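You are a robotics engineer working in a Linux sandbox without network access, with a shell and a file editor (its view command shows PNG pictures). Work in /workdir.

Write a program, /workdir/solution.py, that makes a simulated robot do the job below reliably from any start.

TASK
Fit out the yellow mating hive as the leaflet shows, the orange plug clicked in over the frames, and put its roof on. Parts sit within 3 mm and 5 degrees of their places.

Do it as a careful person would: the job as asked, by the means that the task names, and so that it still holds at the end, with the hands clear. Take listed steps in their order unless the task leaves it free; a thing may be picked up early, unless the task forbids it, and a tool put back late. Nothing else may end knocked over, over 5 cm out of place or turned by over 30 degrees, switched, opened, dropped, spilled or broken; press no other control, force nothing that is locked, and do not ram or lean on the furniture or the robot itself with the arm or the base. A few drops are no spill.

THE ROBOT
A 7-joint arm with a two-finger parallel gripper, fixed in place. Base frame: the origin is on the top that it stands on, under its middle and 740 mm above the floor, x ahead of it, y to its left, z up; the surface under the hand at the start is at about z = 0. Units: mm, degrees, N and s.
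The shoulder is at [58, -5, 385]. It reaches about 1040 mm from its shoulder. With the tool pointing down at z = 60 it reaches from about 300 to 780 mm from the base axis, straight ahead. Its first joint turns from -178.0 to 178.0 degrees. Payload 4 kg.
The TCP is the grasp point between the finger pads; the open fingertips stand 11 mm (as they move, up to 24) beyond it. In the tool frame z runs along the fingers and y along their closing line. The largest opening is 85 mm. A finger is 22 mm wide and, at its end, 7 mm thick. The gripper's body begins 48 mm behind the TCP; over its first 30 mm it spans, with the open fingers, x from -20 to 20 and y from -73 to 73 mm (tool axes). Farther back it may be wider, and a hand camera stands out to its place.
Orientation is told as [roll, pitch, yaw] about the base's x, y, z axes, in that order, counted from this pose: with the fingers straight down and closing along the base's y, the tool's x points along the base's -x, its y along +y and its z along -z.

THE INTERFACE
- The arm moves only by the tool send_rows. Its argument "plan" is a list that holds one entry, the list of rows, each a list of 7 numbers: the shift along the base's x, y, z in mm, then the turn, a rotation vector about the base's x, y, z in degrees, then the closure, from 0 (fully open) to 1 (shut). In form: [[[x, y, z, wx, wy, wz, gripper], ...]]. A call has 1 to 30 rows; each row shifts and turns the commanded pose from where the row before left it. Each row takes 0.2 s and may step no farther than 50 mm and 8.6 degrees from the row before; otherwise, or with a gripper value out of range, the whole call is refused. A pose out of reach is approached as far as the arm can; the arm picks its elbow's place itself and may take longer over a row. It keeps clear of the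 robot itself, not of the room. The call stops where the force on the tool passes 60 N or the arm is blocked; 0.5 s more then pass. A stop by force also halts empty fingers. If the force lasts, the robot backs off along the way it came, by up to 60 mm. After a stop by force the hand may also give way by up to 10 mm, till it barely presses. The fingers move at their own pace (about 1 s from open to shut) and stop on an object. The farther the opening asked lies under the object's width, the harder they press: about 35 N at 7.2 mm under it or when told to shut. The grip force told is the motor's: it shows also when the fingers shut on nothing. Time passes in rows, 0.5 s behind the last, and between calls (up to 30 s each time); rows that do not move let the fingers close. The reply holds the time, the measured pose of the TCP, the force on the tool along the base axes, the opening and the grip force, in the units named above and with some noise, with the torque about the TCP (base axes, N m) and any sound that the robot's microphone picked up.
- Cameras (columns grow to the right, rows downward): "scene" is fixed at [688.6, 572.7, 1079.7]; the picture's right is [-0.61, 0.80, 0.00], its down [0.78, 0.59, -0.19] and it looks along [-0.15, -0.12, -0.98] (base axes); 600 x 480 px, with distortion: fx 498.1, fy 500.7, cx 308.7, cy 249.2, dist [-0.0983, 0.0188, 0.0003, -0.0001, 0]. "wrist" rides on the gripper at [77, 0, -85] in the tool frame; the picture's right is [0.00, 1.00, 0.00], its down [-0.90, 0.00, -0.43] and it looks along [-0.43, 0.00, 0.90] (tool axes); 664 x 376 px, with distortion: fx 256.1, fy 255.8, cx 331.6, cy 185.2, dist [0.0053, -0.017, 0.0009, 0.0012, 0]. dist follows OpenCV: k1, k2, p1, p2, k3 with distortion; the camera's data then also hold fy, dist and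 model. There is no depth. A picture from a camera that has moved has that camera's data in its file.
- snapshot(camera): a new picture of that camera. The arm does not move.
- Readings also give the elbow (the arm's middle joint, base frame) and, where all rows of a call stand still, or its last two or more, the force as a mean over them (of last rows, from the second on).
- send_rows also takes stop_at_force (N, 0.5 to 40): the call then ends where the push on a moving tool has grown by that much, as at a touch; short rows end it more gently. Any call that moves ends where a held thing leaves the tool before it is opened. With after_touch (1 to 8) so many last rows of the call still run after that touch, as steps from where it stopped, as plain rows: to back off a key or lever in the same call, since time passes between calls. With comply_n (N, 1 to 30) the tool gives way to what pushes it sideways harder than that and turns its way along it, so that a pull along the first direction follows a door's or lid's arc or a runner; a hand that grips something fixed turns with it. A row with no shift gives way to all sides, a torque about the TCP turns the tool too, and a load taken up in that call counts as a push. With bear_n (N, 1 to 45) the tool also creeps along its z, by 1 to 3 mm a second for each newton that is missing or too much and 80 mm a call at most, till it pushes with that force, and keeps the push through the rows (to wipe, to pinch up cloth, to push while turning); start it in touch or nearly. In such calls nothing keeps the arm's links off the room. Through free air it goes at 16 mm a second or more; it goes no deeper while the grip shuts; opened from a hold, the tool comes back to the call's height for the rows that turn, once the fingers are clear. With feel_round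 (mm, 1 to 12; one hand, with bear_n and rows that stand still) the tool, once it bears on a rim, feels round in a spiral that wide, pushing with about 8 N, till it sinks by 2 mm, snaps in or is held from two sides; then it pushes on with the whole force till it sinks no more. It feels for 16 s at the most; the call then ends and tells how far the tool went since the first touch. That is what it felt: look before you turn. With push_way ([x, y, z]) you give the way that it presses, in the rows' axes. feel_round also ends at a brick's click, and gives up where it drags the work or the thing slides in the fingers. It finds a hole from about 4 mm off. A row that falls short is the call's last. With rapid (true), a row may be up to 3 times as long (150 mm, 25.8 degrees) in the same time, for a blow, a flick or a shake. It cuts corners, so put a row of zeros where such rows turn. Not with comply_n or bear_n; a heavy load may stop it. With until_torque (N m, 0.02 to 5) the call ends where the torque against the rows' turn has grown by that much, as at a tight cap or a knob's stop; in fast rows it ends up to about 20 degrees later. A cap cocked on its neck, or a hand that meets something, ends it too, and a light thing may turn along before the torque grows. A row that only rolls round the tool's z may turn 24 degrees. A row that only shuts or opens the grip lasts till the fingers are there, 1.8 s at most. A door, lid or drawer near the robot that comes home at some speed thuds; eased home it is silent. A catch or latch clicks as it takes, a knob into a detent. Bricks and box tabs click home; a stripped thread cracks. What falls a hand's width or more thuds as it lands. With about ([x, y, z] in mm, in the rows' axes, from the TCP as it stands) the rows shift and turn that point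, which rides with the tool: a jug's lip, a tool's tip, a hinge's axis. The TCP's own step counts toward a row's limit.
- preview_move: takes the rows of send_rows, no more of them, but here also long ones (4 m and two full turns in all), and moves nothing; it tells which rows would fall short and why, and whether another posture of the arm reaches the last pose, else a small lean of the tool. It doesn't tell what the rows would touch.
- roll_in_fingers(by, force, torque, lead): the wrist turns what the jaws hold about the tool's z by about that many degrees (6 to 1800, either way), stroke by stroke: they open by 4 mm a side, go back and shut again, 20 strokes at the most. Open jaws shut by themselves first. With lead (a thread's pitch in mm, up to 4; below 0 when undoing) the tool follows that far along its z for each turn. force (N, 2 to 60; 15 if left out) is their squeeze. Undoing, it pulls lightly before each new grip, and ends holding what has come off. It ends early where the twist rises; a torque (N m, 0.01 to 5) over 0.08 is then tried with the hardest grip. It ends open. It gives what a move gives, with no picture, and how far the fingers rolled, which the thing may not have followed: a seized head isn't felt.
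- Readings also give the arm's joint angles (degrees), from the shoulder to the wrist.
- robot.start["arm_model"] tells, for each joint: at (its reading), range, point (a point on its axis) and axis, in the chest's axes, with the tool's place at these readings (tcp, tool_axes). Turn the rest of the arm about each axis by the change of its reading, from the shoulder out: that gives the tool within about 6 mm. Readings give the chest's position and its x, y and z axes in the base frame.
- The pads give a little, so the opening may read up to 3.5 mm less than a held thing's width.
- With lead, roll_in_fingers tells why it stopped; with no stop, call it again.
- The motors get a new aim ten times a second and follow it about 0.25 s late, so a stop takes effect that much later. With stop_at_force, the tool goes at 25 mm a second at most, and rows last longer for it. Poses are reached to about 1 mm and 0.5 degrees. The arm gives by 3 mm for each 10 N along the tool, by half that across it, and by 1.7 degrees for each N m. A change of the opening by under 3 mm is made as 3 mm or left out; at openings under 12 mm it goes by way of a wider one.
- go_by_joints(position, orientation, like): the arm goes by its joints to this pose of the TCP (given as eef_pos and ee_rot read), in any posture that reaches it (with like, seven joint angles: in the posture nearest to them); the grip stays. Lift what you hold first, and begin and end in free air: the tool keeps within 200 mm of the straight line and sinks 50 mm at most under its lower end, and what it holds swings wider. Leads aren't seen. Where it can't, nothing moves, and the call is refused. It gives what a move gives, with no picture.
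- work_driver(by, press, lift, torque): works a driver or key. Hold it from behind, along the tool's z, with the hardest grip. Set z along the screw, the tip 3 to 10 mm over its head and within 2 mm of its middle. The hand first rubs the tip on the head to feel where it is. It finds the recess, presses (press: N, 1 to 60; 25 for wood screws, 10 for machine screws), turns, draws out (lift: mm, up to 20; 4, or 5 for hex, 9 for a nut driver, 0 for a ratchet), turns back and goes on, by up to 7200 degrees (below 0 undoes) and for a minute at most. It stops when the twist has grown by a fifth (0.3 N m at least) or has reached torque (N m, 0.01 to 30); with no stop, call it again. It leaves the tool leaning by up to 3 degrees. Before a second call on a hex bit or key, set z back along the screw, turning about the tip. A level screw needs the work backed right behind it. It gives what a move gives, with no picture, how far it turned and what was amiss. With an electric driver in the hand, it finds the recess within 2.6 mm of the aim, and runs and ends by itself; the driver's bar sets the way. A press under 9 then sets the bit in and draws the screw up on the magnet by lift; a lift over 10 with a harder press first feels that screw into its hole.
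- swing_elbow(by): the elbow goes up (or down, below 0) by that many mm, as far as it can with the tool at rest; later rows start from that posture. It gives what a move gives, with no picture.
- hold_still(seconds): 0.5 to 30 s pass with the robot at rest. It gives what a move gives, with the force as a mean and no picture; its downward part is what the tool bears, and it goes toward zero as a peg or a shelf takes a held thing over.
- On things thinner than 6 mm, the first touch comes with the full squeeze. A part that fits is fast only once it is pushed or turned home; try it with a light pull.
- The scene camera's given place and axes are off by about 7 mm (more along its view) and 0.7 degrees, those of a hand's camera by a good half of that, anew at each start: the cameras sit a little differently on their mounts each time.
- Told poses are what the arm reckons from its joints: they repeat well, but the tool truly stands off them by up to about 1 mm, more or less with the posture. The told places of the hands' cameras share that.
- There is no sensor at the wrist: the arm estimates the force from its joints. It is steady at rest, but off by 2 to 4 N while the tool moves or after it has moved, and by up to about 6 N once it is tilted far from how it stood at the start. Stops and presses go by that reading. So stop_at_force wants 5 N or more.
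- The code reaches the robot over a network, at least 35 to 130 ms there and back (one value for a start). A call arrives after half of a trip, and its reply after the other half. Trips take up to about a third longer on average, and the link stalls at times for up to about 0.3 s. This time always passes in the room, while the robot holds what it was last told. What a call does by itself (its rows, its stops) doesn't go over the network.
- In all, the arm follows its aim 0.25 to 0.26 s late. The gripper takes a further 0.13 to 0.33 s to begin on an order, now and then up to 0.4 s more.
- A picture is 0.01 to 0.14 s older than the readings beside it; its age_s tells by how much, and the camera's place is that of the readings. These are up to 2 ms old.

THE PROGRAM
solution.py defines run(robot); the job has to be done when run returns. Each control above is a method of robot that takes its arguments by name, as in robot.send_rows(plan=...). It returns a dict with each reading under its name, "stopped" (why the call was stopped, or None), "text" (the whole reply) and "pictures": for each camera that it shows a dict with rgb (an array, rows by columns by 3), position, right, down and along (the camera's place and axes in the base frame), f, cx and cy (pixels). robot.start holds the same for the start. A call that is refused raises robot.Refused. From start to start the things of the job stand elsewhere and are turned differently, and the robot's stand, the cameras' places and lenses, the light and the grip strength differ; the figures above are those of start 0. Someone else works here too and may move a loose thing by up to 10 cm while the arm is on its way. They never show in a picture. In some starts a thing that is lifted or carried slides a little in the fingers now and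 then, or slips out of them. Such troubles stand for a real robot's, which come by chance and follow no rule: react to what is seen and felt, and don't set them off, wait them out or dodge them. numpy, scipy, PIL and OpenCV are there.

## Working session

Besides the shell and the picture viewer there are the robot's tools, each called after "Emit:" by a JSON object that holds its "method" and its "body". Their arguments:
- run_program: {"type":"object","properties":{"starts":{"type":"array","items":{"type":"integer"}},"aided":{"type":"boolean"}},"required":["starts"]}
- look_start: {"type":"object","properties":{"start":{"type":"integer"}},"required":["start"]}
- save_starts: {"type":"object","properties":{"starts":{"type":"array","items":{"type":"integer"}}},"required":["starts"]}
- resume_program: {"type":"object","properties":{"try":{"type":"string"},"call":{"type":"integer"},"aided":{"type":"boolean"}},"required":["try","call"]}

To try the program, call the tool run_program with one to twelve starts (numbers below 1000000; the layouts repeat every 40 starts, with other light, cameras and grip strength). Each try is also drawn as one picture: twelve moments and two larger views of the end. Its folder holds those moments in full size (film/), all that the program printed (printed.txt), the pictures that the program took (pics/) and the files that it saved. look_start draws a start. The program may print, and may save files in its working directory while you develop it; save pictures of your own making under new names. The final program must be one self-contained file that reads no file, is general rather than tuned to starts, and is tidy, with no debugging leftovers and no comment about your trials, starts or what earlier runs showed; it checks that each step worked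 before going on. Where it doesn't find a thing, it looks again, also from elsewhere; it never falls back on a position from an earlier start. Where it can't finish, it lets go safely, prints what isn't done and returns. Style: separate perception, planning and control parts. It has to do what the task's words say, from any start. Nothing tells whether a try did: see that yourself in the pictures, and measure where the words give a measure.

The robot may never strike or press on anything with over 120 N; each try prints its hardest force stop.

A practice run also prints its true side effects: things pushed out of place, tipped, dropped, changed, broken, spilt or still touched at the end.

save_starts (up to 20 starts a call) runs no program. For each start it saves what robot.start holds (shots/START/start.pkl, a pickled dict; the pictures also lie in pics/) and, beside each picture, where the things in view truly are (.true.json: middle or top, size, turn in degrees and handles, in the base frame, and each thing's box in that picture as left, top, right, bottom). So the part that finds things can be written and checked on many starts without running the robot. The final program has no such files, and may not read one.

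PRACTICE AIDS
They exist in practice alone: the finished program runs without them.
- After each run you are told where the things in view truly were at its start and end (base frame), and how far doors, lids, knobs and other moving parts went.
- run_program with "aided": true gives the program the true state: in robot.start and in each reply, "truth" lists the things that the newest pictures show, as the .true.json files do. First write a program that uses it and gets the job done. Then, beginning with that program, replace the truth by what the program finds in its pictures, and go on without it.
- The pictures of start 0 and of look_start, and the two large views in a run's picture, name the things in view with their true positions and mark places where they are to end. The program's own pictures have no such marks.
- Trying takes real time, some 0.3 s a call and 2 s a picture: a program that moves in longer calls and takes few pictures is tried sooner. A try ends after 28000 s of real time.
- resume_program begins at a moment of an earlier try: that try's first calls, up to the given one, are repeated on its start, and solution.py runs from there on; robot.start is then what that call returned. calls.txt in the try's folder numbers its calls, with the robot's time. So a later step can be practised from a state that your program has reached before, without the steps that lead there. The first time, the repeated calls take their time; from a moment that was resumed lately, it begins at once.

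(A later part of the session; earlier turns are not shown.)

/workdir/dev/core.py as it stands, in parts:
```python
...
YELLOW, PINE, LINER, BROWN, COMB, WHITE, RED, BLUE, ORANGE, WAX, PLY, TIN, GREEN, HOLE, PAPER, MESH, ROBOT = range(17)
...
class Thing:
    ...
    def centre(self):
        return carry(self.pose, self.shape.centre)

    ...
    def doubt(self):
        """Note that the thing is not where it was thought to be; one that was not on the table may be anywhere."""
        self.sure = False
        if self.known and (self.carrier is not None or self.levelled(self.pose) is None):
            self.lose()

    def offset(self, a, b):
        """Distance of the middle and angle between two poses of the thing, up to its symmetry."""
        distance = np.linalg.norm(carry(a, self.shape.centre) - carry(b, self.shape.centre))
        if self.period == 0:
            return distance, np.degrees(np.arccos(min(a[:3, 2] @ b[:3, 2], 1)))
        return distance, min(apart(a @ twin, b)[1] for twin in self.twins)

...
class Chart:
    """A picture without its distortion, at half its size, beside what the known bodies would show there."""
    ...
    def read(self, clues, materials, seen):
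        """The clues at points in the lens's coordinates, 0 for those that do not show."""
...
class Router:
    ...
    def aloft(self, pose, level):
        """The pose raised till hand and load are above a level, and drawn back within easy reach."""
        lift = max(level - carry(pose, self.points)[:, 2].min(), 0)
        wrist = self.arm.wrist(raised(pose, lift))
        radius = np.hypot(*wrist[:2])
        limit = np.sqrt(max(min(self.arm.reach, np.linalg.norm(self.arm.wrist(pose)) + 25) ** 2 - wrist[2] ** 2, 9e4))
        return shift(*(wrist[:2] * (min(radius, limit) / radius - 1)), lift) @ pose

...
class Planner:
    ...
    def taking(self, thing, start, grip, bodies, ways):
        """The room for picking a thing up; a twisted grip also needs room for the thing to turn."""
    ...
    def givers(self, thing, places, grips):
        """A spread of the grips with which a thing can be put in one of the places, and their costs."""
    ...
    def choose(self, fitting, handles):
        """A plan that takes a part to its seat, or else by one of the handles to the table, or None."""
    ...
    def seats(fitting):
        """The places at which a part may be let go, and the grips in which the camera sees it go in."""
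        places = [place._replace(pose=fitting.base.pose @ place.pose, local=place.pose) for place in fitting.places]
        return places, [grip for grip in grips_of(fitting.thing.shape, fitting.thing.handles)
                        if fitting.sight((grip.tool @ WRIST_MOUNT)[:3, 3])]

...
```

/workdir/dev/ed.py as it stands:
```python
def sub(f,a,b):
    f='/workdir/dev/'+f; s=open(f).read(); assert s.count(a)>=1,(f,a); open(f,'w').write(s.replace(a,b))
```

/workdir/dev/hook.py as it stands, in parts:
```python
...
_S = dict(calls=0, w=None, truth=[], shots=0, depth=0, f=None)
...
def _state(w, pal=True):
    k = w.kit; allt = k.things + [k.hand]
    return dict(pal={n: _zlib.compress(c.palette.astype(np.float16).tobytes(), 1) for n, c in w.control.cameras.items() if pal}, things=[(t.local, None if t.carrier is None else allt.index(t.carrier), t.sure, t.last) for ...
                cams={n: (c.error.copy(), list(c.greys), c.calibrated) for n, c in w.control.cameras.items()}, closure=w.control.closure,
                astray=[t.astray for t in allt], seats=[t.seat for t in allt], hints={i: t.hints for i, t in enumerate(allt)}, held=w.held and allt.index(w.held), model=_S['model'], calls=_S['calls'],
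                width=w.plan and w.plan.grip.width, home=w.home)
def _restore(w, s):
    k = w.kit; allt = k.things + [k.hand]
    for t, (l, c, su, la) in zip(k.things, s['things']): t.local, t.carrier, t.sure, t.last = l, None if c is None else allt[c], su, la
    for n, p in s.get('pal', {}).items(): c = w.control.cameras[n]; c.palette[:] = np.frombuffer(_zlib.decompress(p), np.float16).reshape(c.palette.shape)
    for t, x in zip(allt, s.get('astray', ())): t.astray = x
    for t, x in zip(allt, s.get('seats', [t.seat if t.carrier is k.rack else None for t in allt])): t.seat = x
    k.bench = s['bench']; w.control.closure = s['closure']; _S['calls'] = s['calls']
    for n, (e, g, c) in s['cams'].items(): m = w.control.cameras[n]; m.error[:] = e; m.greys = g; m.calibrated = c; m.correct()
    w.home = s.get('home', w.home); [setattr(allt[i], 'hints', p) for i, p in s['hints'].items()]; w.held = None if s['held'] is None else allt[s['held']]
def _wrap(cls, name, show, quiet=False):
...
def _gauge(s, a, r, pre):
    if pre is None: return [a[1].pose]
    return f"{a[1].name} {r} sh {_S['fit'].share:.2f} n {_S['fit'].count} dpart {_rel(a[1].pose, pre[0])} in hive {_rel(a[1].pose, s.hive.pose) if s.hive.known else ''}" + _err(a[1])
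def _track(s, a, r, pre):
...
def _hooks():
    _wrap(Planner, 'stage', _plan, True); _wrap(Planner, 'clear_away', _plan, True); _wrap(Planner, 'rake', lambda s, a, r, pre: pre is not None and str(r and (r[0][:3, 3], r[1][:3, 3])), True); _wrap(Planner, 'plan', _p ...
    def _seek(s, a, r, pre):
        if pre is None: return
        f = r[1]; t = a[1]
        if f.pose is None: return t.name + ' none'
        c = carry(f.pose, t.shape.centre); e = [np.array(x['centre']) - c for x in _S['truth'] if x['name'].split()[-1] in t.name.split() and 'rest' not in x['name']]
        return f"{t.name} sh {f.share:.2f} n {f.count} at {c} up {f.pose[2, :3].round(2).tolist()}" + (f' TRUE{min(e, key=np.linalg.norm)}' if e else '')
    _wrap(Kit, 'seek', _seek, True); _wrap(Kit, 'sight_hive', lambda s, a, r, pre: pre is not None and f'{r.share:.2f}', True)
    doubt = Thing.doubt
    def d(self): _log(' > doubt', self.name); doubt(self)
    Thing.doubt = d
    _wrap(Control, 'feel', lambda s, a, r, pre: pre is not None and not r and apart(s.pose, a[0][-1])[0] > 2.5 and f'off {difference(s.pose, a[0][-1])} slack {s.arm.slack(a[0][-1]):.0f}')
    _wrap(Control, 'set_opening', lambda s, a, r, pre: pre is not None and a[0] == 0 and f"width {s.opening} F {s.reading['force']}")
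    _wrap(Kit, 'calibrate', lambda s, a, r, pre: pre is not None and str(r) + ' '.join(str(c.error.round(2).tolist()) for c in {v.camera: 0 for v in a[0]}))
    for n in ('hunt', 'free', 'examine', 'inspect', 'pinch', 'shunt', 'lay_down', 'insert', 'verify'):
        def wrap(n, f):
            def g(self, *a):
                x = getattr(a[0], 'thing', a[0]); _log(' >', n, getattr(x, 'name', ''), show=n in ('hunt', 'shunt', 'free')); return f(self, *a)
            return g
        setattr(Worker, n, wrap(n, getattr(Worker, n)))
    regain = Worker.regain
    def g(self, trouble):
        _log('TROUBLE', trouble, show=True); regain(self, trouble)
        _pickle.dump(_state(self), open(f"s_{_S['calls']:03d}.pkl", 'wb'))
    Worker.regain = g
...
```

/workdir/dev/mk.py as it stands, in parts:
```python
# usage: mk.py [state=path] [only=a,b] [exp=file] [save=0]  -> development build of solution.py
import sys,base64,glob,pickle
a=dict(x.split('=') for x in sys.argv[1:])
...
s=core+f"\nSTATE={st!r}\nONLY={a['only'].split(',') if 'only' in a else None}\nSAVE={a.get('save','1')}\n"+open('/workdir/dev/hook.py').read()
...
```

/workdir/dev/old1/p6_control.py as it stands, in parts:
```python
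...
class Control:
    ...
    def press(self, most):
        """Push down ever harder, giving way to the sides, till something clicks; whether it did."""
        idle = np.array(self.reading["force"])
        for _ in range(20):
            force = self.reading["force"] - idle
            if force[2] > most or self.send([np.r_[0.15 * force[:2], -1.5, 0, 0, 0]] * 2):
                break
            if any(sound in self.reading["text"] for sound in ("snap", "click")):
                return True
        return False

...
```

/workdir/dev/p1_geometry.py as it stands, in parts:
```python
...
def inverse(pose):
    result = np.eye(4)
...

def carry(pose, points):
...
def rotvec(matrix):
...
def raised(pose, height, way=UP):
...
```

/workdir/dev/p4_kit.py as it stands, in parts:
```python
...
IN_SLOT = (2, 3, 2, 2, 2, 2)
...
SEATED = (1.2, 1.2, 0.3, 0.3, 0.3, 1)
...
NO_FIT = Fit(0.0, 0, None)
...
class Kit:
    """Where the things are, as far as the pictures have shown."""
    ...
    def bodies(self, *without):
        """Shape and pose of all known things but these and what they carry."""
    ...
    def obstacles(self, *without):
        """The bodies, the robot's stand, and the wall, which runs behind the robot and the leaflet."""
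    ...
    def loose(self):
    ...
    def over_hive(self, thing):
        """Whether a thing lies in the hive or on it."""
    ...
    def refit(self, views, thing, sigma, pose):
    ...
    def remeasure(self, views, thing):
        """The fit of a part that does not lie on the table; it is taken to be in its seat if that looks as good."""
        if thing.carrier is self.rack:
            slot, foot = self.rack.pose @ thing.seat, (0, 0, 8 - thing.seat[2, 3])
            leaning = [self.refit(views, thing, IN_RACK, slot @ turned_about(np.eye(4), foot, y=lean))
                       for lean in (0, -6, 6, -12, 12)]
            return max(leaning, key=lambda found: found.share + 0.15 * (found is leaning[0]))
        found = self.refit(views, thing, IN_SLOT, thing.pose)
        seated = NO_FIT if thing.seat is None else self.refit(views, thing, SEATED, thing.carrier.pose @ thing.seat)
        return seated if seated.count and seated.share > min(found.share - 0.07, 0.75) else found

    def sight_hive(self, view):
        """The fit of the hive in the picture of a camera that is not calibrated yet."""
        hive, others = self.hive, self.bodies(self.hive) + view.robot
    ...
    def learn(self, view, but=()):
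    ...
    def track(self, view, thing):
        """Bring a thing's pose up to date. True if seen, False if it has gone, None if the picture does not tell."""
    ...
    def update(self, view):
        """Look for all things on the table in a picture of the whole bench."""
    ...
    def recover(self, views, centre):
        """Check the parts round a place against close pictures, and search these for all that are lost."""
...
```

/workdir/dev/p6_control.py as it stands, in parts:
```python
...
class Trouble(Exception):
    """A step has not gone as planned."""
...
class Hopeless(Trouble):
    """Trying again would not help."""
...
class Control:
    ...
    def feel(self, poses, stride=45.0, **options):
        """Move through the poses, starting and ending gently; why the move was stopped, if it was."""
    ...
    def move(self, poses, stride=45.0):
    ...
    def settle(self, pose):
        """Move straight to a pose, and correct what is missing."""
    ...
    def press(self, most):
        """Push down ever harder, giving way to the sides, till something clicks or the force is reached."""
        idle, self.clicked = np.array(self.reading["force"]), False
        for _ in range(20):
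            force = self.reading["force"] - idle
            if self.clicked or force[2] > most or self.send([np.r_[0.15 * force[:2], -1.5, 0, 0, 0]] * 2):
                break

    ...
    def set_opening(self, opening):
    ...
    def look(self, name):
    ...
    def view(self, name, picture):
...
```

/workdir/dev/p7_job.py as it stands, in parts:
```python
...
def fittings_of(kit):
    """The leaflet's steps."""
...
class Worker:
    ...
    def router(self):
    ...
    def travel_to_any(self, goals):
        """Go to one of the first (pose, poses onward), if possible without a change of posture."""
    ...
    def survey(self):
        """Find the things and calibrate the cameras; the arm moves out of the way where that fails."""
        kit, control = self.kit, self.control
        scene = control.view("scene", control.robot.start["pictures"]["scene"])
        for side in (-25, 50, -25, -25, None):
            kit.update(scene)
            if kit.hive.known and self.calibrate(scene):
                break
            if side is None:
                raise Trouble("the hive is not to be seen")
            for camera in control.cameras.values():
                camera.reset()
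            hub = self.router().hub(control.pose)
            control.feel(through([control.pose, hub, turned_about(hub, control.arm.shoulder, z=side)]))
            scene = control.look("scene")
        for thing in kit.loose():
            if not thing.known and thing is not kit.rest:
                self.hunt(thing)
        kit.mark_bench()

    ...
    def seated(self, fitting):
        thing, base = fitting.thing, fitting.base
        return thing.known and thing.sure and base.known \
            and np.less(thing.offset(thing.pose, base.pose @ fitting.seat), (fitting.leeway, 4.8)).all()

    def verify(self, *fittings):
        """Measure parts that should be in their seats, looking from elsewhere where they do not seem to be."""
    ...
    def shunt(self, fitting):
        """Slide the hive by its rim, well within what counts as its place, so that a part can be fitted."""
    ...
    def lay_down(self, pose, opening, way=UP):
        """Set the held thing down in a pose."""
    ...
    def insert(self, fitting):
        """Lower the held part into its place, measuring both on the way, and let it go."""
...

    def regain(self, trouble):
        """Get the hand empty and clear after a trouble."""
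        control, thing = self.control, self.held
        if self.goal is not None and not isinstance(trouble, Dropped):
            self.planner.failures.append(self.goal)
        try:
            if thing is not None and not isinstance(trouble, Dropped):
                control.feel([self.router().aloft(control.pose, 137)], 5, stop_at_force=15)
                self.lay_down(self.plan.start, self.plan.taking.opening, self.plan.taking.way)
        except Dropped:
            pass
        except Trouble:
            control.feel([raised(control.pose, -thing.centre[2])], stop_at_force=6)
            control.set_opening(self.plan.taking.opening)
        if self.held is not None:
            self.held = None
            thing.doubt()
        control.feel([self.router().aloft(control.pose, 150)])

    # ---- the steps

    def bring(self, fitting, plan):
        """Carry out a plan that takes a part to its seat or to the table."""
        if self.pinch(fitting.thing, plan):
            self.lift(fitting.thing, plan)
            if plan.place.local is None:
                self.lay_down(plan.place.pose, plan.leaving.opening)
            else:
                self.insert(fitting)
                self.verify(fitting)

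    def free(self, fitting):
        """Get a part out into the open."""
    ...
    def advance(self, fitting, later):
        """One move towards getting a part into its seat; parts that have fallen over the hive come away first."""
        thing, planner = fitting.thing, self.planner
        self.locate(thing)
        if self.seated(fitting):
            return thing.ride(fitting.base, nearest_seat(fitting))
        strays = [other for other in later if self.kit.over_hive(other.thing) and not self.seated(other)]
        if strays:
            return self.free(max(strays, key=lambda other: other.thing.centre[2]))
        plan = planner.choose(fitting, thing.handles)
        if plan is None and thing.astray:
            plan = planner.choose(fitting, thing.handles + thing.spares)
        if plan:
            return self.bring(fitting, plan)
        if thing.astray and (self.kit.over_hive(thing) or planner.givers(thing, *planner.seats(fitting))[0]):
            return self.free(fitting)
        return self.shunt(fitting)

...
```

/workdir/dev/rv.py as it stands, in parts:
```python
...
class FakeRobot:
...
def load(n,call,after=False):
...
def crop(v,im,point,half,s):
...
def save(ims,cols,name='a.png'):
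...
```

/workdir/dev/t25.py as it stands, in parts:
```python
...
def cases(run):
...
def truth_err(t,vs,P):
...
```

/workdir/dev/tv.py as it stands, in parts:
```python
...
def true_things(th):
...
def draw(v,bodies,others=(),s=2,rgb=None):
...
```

```bash
cd /workdir/dev; export OMP_NUM_THREADS=1; python - <<'EOF'
from ed import sub
sub('p4_kit.py','''        found = self.refit(views, thing, IN_SLOT, thing.pose)
        seated = NO_FIT if thing.seat is None else self.refit(views, thing, SEATED, thing.carrier.pose @ thing.seat)
        return seated if seated.count and seated.share > min(found.share - 0.07, 0.75) else found
''','''        found = self.refit(views, thing, IN_SLOT, thing.pose)
        if thing.seat is None:
            return found
        seated = self.refit(views, thing, SEATED, thing.carrier.pose @ thing.seat)
        return found if seated.share < 0.75 and found.share > max(seated.share + 0.07, 0.6) else seated
''')
sub('p6_control.py','''        idle, self.clicked = np.array(self.reading["force"]), False
''','''        idle = np.array(self.reading["force"])
''')
sub('p7_job.py','''        scene = control.view("scene", control.robot.start["pictures"]["scene"])
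        for side in (-25, 50, -25, -25, None):
            kit.update(scene)''','''        for side in (-25, 50, -25, -25, None):
            scene = control.look("scene")
            kit.update(scene)''')
sub('p7_job.py','''raise Trouble("the hive is not to be seen")''','''raise Hopeless("the hive is not to be seen")''')
sub('p7_job.py','''control.arm.shoulder, z=side)]))
            scene = control.look("scene")
''','''control.arm.shoulder, z=side)]))
''')
sub('p7_job.py','''        thing, base = fitting.thing, fitting.base
        return thing.known''','''        thing, base = fitting.thing, fitting.base
        if thing is self.kit.plug and thing.carrier is base and self.control.clicked:
            return True
        return thing.known''')
a=open('p7_job.py').read(); i=a.index('    def regain('); j=a.index('    # ---- the steps')
a=a[:i]+'''    def put_back(self):
        """Set the held thing down where it was taken, or else on whatever is under it."""
        control, plan = self.control, self.plan
        control.feel([self.router().aloft(control.pose, 137)], 5, stop_at_force=15)
        try:
            self.lay_down(plan.start, plan.taking.opening, plan.taking.way)
        except Dropped:
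            raise
        except Trouble:
            control.feel([raised(control.pose, -self.held.centre[2])], stop_at_force=6)
            control.set_opening(plan.taking.opening)

    def regain(self, trouble):
        """Get the hand empty and clear after a trouble."""
        if not isinstance(trouble, Dropped):
            self.planner.failures += [self.goal] * (self.goal is not None)
            if self.held is not None:
                with contextlib.suppress(Dropped):
                    self.put_back()
        if self.held is not None:
            self.held.doubt()
            self.held = None
        self.control.feel([self.router().aloft(self.control.pose, 150)])

    def persist(self, move, *arguments):
        """Make a move again and again while it returns False or meets with trouble."""
        trouble = Trouble("the parts do not stay in their places")
        for _ in range(20):
            try:
                self.goal = None
                if move(*arguments) is not False:
                    return
            except Hopeless:
                raise
            except Trouble as error:
                trouble = error
                self.regain(error)
        raise trouble

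'''+a[j:]
i=a.index('        plan = planner.choose(fitting, thing.handles)\n'); 
a=a[:i]+'''        plan, over_hive = planner.choose(fitting, thing.handles), self.kit.over_hive(thing)
        if plan is None and (over_hive or thing.astray):
            plan = planner.choose(fitting, thing.handles + thing.spares)
        if plan:
            return self.bring(fitting, plan)
        if over_hive or thing.astray and planner.givers(thing, *planner.seats(fitting))[0]:
            return self.free(fitting)
        return self.shunt(fitting)

    def complete(self, fittings):
        """Whether these parts all sit in their seats; if not, a move is made towards that."""
        missing = [fitting for fitting in fittings if not self.seated(fitting)]
        if missing:
            self.advance(missing[0], missing[1:])
        return not missing

    def press_plug(self):
        """Press on the plug's head with the shut fingertips."""
        plug, control = self.kit.plug, self.control
        control.set_opening(0)
        pokes = self.planner.pokes(carry(plug.pose, (0, 0, 16)), control.pose, self.kit.obstacles())
        self.travel_to_any([(raised(tool, 40), [raised(tool, -5)]) for tool in pokes])
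        tool = self.goal = raised(control.aim, -40)
        control.settle(raised(tool, 10))
        control.feel([raised(tool, -4)], 1.5, stop_at_force=6)
        control.press(52)
        control.move([raised(tool, 70)])
        control.set_opening(60)

    def fit_plug(self, fittings):
        self.control.clicked = False
        for _ in range(4):
            self.persist(self.complete, fittings)
            if not self.control.clicked:
                self.persist(self.press_plug)
            self.persist(self.verify, *fittings[-2:])
            if self.control.clicked:
                return
        raise Trouble("the plug does not click in")

    def recheck(self, fittings):
        """Before the hive is covered, put right what has been disturbed in it."""
        self.persist(self.verify, *fittings[1:])
        self.persist(self.complete, fittings)

    def withdraw(self):
        self.control.feel([self.router().aloft(self.control.pose, 260)])

    def steps(self):
        """The steps of the job, as (name, function)."""
        kit, fittings = self.kit, fittings_of(self.kit)
        steps = [("survey", functools.partial(self.persist, self.survey))]
        for count, fitting in enumerate(fittings):
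            if fitting.thing is kit.board:
                steps.append(("check of the inside", functools.partial(self.recheck, fittings[:count])))
            step = self.fit_plug if fitting.thing is kit.plug else functools.partial(self.persist, self.complete)
            steps.append((fitting.thing.name, functools.partial(step, fittings[:count + 1])))
        return steps


def run(robot):
    worker = Worker(robot)
    steps = worker.steps()
    for number, (_, step) in enumerate(steps):
        try:
            step()
        except (Trouble, robot.Refused) as trouble:
            print(f"Stopped: {trouble}. Not done: {', '.join(name for name, _ in steps[number:])}.")
            break
    worker.withdraw()
'''
open('p7_job.py','w').write(a)
sub('hook.py',"width=w.plan and","clicked=w.control.clicked, width=w.plan and")
sub('hook.py',"    k.bench = s['bench'];","    w.control.clicked = s.get('clicked', False); k.bench = s['bench'];")
sub('hook.py','''f"{a[1].name} {r} sh {_S['fit'].share:.2f} n {_S['fit'].count} dpart''','''f"{a[1].name} {r} pick {s.debug[2].argmax()} sh {s.debug[0][s.debug[2].argmax()].share:.2f} dpart''')
sub('hook.py',"_wrap(Kit, 'refit', _refit);","_wrap(Kit, 'refit', _refit); _wrap(Kit, 'remeasure', _refit);")
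EOF
python mk.py; sed -n '/def verify/,/# ---- taking/p' p7_job.py; cat t25.py | head -40
```

```text
    def verify(self, *fittings):
        """Measure parts that should be in their seats, looking from elsewhere where they do not seem to be."""
        kit, views = self.kit, []
        target = np.mean([carry(fitting.base.pose @ fitting.seat, fitting.thing.shape.centre) for fitting in fittings], 0)
        for fitting in fittings:
            fitting.thing.sure = False
        for number in range(3):
            open_ones = [fitting for fitting in fittings if not self.seated(fitting)]
            if not open_ones:
                return
            views.append(self.visit(target, 230, views) if number or len(fittings) > 1 else self.control.look("wrist"))
            if kit.track(views[-1], kit.hive) is not False:
                for fitting in open_ones:
                    for thing in dict.fromkeys([fitting.base, fitting.thing]).keys() - {kit.hive}:
                        kit.track(views[-1], thing)
        for fitting in fittings:
            if not fitting.thing.sure:
                fitting.thing.doubt()

    # ---- taking and placing
# cases of dropped parts: build the kit, palette and views
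from rv import *
from t24 import startview
def getview(w,d,c):
    r=pickle.load(open(f'{d}/v{c:03d}.pkl','rb')); w.control.note(r['reading']); v=w.control.view(r['cam'],r['pic']); v.rgb=r['pic']['rgb']; v.truth=r.get('truth'); v.call=c; return v
def cases(run):
    d=rundir(run); allc=sorted(int(f[-7:-4]) for f in glob.glob(d+'/v*.pkl')); C=pickle.load(open(d+'/cases.pkl','rb'))
    skip={c for _,cs,_ in C for c in cs}; pal={n:0 for n in ('wrist','scene')}; found={}; done=3
    for i,cs,last in C:
        for c in allc[done:]:
            if c>=cs[0]: break
            done+=1
            if c in skip: continue
            w,v=load(run,c,True)
            if v.tool is not None: 
                for j,P in found.items(): w.kit.things[j].carrier=None; w.kit.things[j].pose=P
            Chart(v,w.kit.bodies()).learn(); n='scene' if v.tool is None else 'wrist'; pal[n]=pal[n]+v.camera.palette
        w,v=load(run,cs[0]); k=w.kit
        found.pop(i,0)
        for j,P in found.items(): k.things[j].carrier=None; k.things[j].pose=P
        old=[x.pose if x.known else None for x in k.things]
        for n in pal: w.control.cameras[n].palette+=pal[n]
        vs=[getview(w,d,c) for c in cs]; t=k.things[i]
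        yield w,t,vs,last
        found.update({j:x.pose for j,x in enumerate(k.things) if x.known and x in k.parts and x.carrier is None and (old[j] is None or not np.allclose(old[j],x.pose))})
def truth_err(t,vs,P):
    c=[np.array(x['centre'])-carry(P,t.shape.centre) for v in vs for x in v.truth or [] if x['name'].split()[-1] in t.name.split() and 'rest' not in x['name']]
    return min(c,key=np.linalg.norm) if c else None
if __name__=='__main__':
    ims=[]
    for run in sys.argv[2:]:
        for w,t,vs,last in cases(run):
            k=w.kit; t0=time.time(); wr=[v for v in vs if v.tool is not None]; t.last=last
            for v in wr: Chart(v,k.bodies()).learn((LINER,YELLOW))
            old={x:x.pose for x in k.parts if x.known}
            k.recover(wr,carry(last,t.shape.centre)[:2])
            ch=[x for x in k.parts if x.known and (x not in old or not np.allclose(old[x],x.pose))]
            print(run,t.name,f'{time.time()-t0:.0f}s',[(x.name,truth_err(x,vs,x.pose)) for x in ch],'LOST',[x.name for x in k.parts if not x.known and x.last is not None])
            if t.known:
                allt=k.things; pickle.dump(dict(run=run,call=vs[-2].call,i=allt.index(t),poses=[(x.local,None if x.carrier is None else allt.index(x.carrier)) for x in allt]),open(f'/workdir/dev/cases/{run}_{vs[-2].call}.pkl','wb'))
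```

```bash
cd /workdir/dev; export OMP_NUM_THREADS=1; python - <<'EOF'
from ed import sub
sub('p7_job.py','''                for fitting in open_ones:
                    for thing in dict.fromkeys([fitting.base, fitting.thing]).keys() - {kit.hive}:
                        kit.track(views[-1], thing)
''','''                for fitting in open_ones:
                    kit.track(views[-1], fitting.thing)
''')
sub('p7_job.py','''                self.verify(fitting)
''','''                self.verify(fitting)
''')
EOF
python mk.py; ls ../shots | wc -l; ls ../shots/3 ../shots/3/pics; cat > t34.py <<'EOF'
# first scene search on all saved starts
from rv import *
import sys
for s in sys.argv[1:]:
    st=pickle.load(open(f'/workdir/shots/{s}/start.pkl','rb')); w=Worker(FakeRobot(st)); k=w.kit
    th=json.load(open(glob.glob(f'/workdir/shots/{s}/pics/*scene.true.json')[0])); th=th['things'] if isinstance(th,dict) else th
    v=w.control.view('scene',st['pictures']['scene']); k.update(v); bad=[]
    T={n:(sh,P) for n,sh,P in true_things(th)}
    for t in k.loose():
        n=t.name.split()[-1]
        if n not in T: bad+=[f'{n}?'+'K'*t.known] if n not in('leaflet','rest') else []; continue
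        if not t.known: bad.append(n+' missed'); continue
        d,a=t.offset(t.pose,T[n][1])
        if d>45 or a>12: bad.append(f'{n} {d:.0f} {a:.0f}')
    print(s,bad,flush=True) if bad else None
EOF
(python t34.py $(ls ../shots | sort -n) > /tmp/g1.txt 2>&1 &  python t25.py a 18.7 18.9 18.10 18.11 > /tmp/g2.txt 2>&1; wait); cat /tmp/g1.txt /tmp/g2.txt | cut -c1-200
```

```text
40
../shots/3:
pics
start.pkl

../shots/3/pics:
000_scene.json
000_scene.png
000_scene.true.json
000_wrist.json
000_wrist.png
000_wrist.true.json
4 ['rest missed']
8 ['gate 17 179']
9 ['gate 49 0']
22 ['rest missed']
28 ['gate?', 'plug missed']
31 ['feeder 40 90', 'plug 36 42']
34 ['plug missed', 'rest missed']
37 ['gate 20 180']
38 ['rest missed']
18.7 frame 1 6s [('frame 1', array([ 0.51, -0.07, -0.3 ])), ('frame 2', array([-1.02, -0.6 , -0.09])), ('frame 3', array([-1.02, -1.22, -0.06]))] LOST []
18.7 frame 3 5s [('frame 1', array([ 1.37,  1.06, -0.75])), ('frame 2', array([-1.06, -0.1 ,  0.56])), ('frame 3', array([-0.07, -0.23,  0.23])), ('frame 4', array([-1.12, -0.44,  0.57])), ('excluder'
18.7 gate 11s [('frame 1', array([1.91, 1.45, 0.03])), ('frame 2', array([-0.22, -0.84,  0.21])), ('frame 3', array([ 0.9 , -0.44,  0.36])), ('frame 4', array([-0.9 , -0.59,  0.02])), ('excluder', arr
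18.9 excluder 5s [('frame 1', array([-0.26,  0.16,  0.3 ])), ('frame 2', array([-0.34, -0.42,  0.19])), ('frame 3', array([-0.3 ,  0.26,  0.31])), ('frame 4', array([-0.39, -0.  ,  0.13])), ('excluder
18.9 frame 3 26s [('frame 1', array([0.11, 0.27, 0.08])), ('frame 2', array([-0.43, -0.04,  0.34])), ('frame 4', array([-0.47,  0.11, -0.12]))] LOST ['frame 3']
Traceback (most recent call last):
  File "/workdir/dev/t25.py", line 36, in <module>
    k.recover(wr,carry(last,t.shape.centre)[:2])
    ~~~~~~~~~^^^^^^^^^^^^^^^^^^^^^^^^^^^^^^^^^^^
  File "/workdir/dev/core.py", line 1257, in recover
    found = self.remeasure(views, thing)
  File "/workdir/dev/core.py", line 1094, in remeasure
    seated = self.refit(views, thing, SEATED, thing.carrier.pose @ thing.seat)
                                              ^^^^^^^^^^^^^^^^^^
AttributeError: 'NoneType' object has no attribute 'pose'
```

```bash
cd /workdir/dev; export OMP_NUM_THREADS=1; sed -i 's/k.things\[j\].carrier=None;/k.things[j].carrier=k.things[j].seat=None;/; s/w.kit.things\[j\].carrier=None;/w.kit.things[j].carrier=w.kit.things[j].seat=None;/' t25.py; grep -n "carrier=" t25.py | cut -c1-140; sed -i 's/w\.k\.things\[j\]\.carrier/w.kit.things[j].carrier/; s/w.kit.things\[j\].carrier=k.things\[j\].seat/w.kit.things[j].carrier=w.kit.things[j].seat/' t25.py; sed -i 's/if x.known and (x not in old or not np.allclose(old\[x\],x.pose))\]/if x.known and (x not in old or not within(old[x],x.pose,5,5))]/' t25.py; mkdir -p /tmp/old; cp core_old.py /tmp/old/core.py; cp rv.py tv.py meas.py t34.py /tmp/old/; ( (cd /tmp/old; python t34.py $(ls /workdir/shots | sort -n)) > /tmp/g1.txt 2>&1 &  python t25.py a 18.7 18.9 18.10 18.11 > /tmp/g2.txt 2>&1; wait); cat /tmp/g1.txt /tmp/g2.txt | cut -c1-200
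```

```text
16:                for j,P in found.items(): w.kit.things[j].carrier=w.kit.things[j].seat=None; w.kit.things[j].pose=P
20:        for j,P in found.items(): k.things[j].carrier=k.things[j].seat=None; k.things[j].pose=P
4 ['rest missed']
8 ['gate 17 179']
9 ['gate 50 0', 'plug 37 34']
13 ['gate 18 180']
17 ['hive 38 180']
18 ['gate 9 179']
22 ['rest missed']
26 ['gate 12 180']
28 ['feeder 24 90', 'gate?', 'plug missed']
31 ['feeder 40 90']
34 ['plug missed', 'rest missed']
36 ['plug 15 27']
37 ['gate 20 180']
38 ['rest missed']
18.7 frame 1 7s [('frame 1', array([ 0.51, -0.07, -0.3 ]))] LOST []
18.7 frame 3 6s [('frame 3', array([-0.07, -0.23,  0.23])), ('frame 4', array([-1.12, -0.44,  0.57]))] LOST []
18.7 gate 11s [('frame 2', array([-0.22, -0.84,  0.21])), ('frame 4', array([-0.9 , -0.59,  0.02])), ('gate', array([-0.07, -0.43, -0.34]))] LOST []
18.9 excluder 5s [('excluder', array([-0.37,  0.06, -0.12]))] LOST []
18.9 frame 3 26s [('frame 1', array([0.11, 0.27, 0.08])), ('frame 2', array([-0.43, -0.04,  0.34]))] LOST ['frame 3']
18.9 feeder 4s [('feeder', array([ 0.54, -0.51, -0.26]))] LOST []
18.9 crown board 3s [('crown board', array([-0.55, -0.43, -0.85]))] LOST []
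18.10 excluder 4s [('excluder', array([-0.23,  0.09,  0.18]))] LOST []
18.10 frame 1 7s [('frame 1', array([0.31, 0.84, 1.16]))] LOST []
18.10 frame 3 4s [('frame 3', array([-0.4 ,  0.27,  1.16]))] LOST []
18.10 plug 5s [('plug', array([-0.18, -0.06, -0.14]))] LOST []
18.10 crown board 2s [('crown board', array([-0.62,  0.11,  0.  ]))] LOST []
18.11 crown board 1s [('crown board', array([-0.25,  0.13,  0.34]))] LOST []
```

```bash
cd /workdir/dev; export OMP_NUM_THREADS=1; cat > /tmp/a.py <<'EOF'
import sys; sys.path.insert(0,'/workdir/dev')
from t25 import *
S=Kit.seek
def seek(s,v,t,c):
    r=S(s,v,t,c); print('seek',t.name,r[0],r[1].share,r[1].count,None if r[1].pose is None else (carry(r[1].pose,t.shape.centre),truth_err(t,v,r[1].pose))); return r
Kit.seek=seek
R=Kit.remeasure
def rm(s,v,t): r=R(s,v,t); print('rem',t.name,round(r.share,2),r.count,truth_err(t,v,r.pose),rotvec(inverse(s.rack.pose)@r.pose)); return r
Kit.remeasure=rm
for n,(w,t,vs,last) in enumerate(cases('18.9')):
    k=w.kit; wr=[v for v in vs if v.tool is not None]; t.last=last
    for v in wr: Chart(v,k.bodies()).learn((LINER,YELLOW))
    k.recover(wr,carry(last,t.shape.centre)[:2])
    if n==1:
        save([crop(v,draw(v,k.bodies(),s=1.5),k.rack.centre+(0,0,40),140,1.5) for v in wr[:3]],3); break
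    print()
EOF
python /tmp/a.py
```

```text
rem frame 1 0.8 639.0 [-0.26  0.16  0.3 ] [0.19 0.05 0.18]
rem frame 2 0.69 715.0 [-0.34 -0.42  0.19] [-0.    0.    0.21]
rem frame 3 0.72 653.0 [-0.3   0.26  0.31] [0.04 0.05 0.23]
rem frame 4 0.8 516.0 [-0.39 -0.    0.13] [ 0.13 -0.03  0.25]
seek excluder 4.783917711269996 0.9251641136137702 477.0 (array([377.37, 614.94,   6.06]), array([-0.37,  0.06, -3.06]))

rem frame 1 0.13 632.0 [-13.73   0.93  -0.53] [-0.04 -0.3  -1.33]
rem frame 2 0.49 700.0 [19.23  0.36 -3.83] [-0.04 -9.14 -0.19]
rem frame 4 0.81 533.0 [-0.47  0.11 -0.12] [ 0.06  0.22 -0.17]
seek frame 1 4.238453839559512 0.7229955461915931 760.0 (array([256.44, 542.03,  49.65]), array([-0.44, -0.03,  0.35]))
seek frame 2 4.238453839559512 0.7229955461915931 760.0 (array([256.44, 542.03,  49.65]), array([-0.44, -0.03,  0.35]))
seek frame 3 4.22090020231109 0.7211371759408771 754.0 (array([256.43, 542.04,  49.66]), array([-0.43, -0.04,  0.34]))
seek frame 1 4.43320169677999 0.7219171921557515 879.0 (array([341.89, 389.73,  59.93]), array([0.11, 0.27, 0.07]))
seek frame 3 4.47067798682583 0.7284492529537011 879.0 (array([341.89, 389.73,  59.92]), array([0.11, 0.27, 0.08]))
seek frame 3 0.0 0.0 0 None
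```

View /workdir/view/a.png

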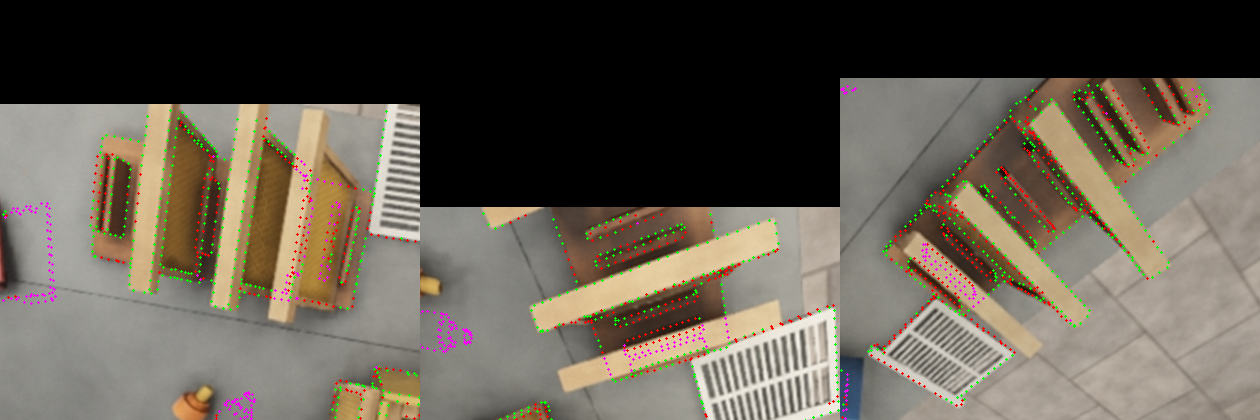

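```bash
cd /workdir/dev; ls; wc -l p*.py; cat mk.py; cat build.sh
```

```text
build.sh
cases
core.py
core_old.py
dims.py
e1.py
e2.py
e3.py
e4.py
e5.py
ed.py
hive1.pkl
hook.py
kin0.py
kin_test.py
lg.sh
m1.py
m2.py
m3.py
m4.py
meas.py
mk.py
mont.py
old1
p1_geometry.py
p2_models.py
p3_vision.py
p4_kit.py
p5_planning.py
p6_control.py
p7_job.py
par.sh
r1.py
rv.py
s1.pkl
sceneerr.pkl
t1.py
t10.py
t11.py
t12.py
t13.py
t14.py
t15.py
t16.py
t17.py
t18.py
t19.py
t2.py
t20.py
t21.py
t22.py
t23.py
t24.py
t25.py
t26.py
t27.py
t28.py
t29.py
t3.py
t30.py
t31.py
t32.py
t33.py
t34.py
t4.py
t5.py
t6.py
t7.py
t8.py
t9.py
tv.py
xlib.py
   122 p1_geometry.py
   279 p2_models.py
   499 p3_vision.py
   378 p4_kit.py
   507 p5_planning.py
   126 p6_control.py
   515 p7_job.py
  2426 total
# usage: mk.py [state=path] [only=a,b] [exp=file] [save=0]  -> development build of solution.py
import sys,base64,glob,pickle
a=dict(x.split('=') for x in sys.argv[1:])
core=''.join(open(f).read() for f in sorted(glob.glob('/workdir/dev/p[0-9]_*.py')))
open('/workdir/dev/core.py','w').write(core)
st=base64.b64encode(open(a['state'],'rb').read()).decode() if 'state' in a else ''
if st: print('resume at call',pickle.load(open(a['state'],'rb'))['calls'])
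s=core+f"\nSTATE={st!r}\nONLY={a['only'].split(',') if 'only' in a else None}\nSAVE={a.get('save','1')}\n"+open('/workdir/dev/hook.py').read()
if 'exp' in a: s+='\n'+open(a['exp']).read()
compile(s,'s','exec'); open('/workdir/solution.py','w').write(s)
#!/bin/bash
cd /workdir/dev; cat p[0-9]_*.py > core.py; cp core.py ../solution.py
```

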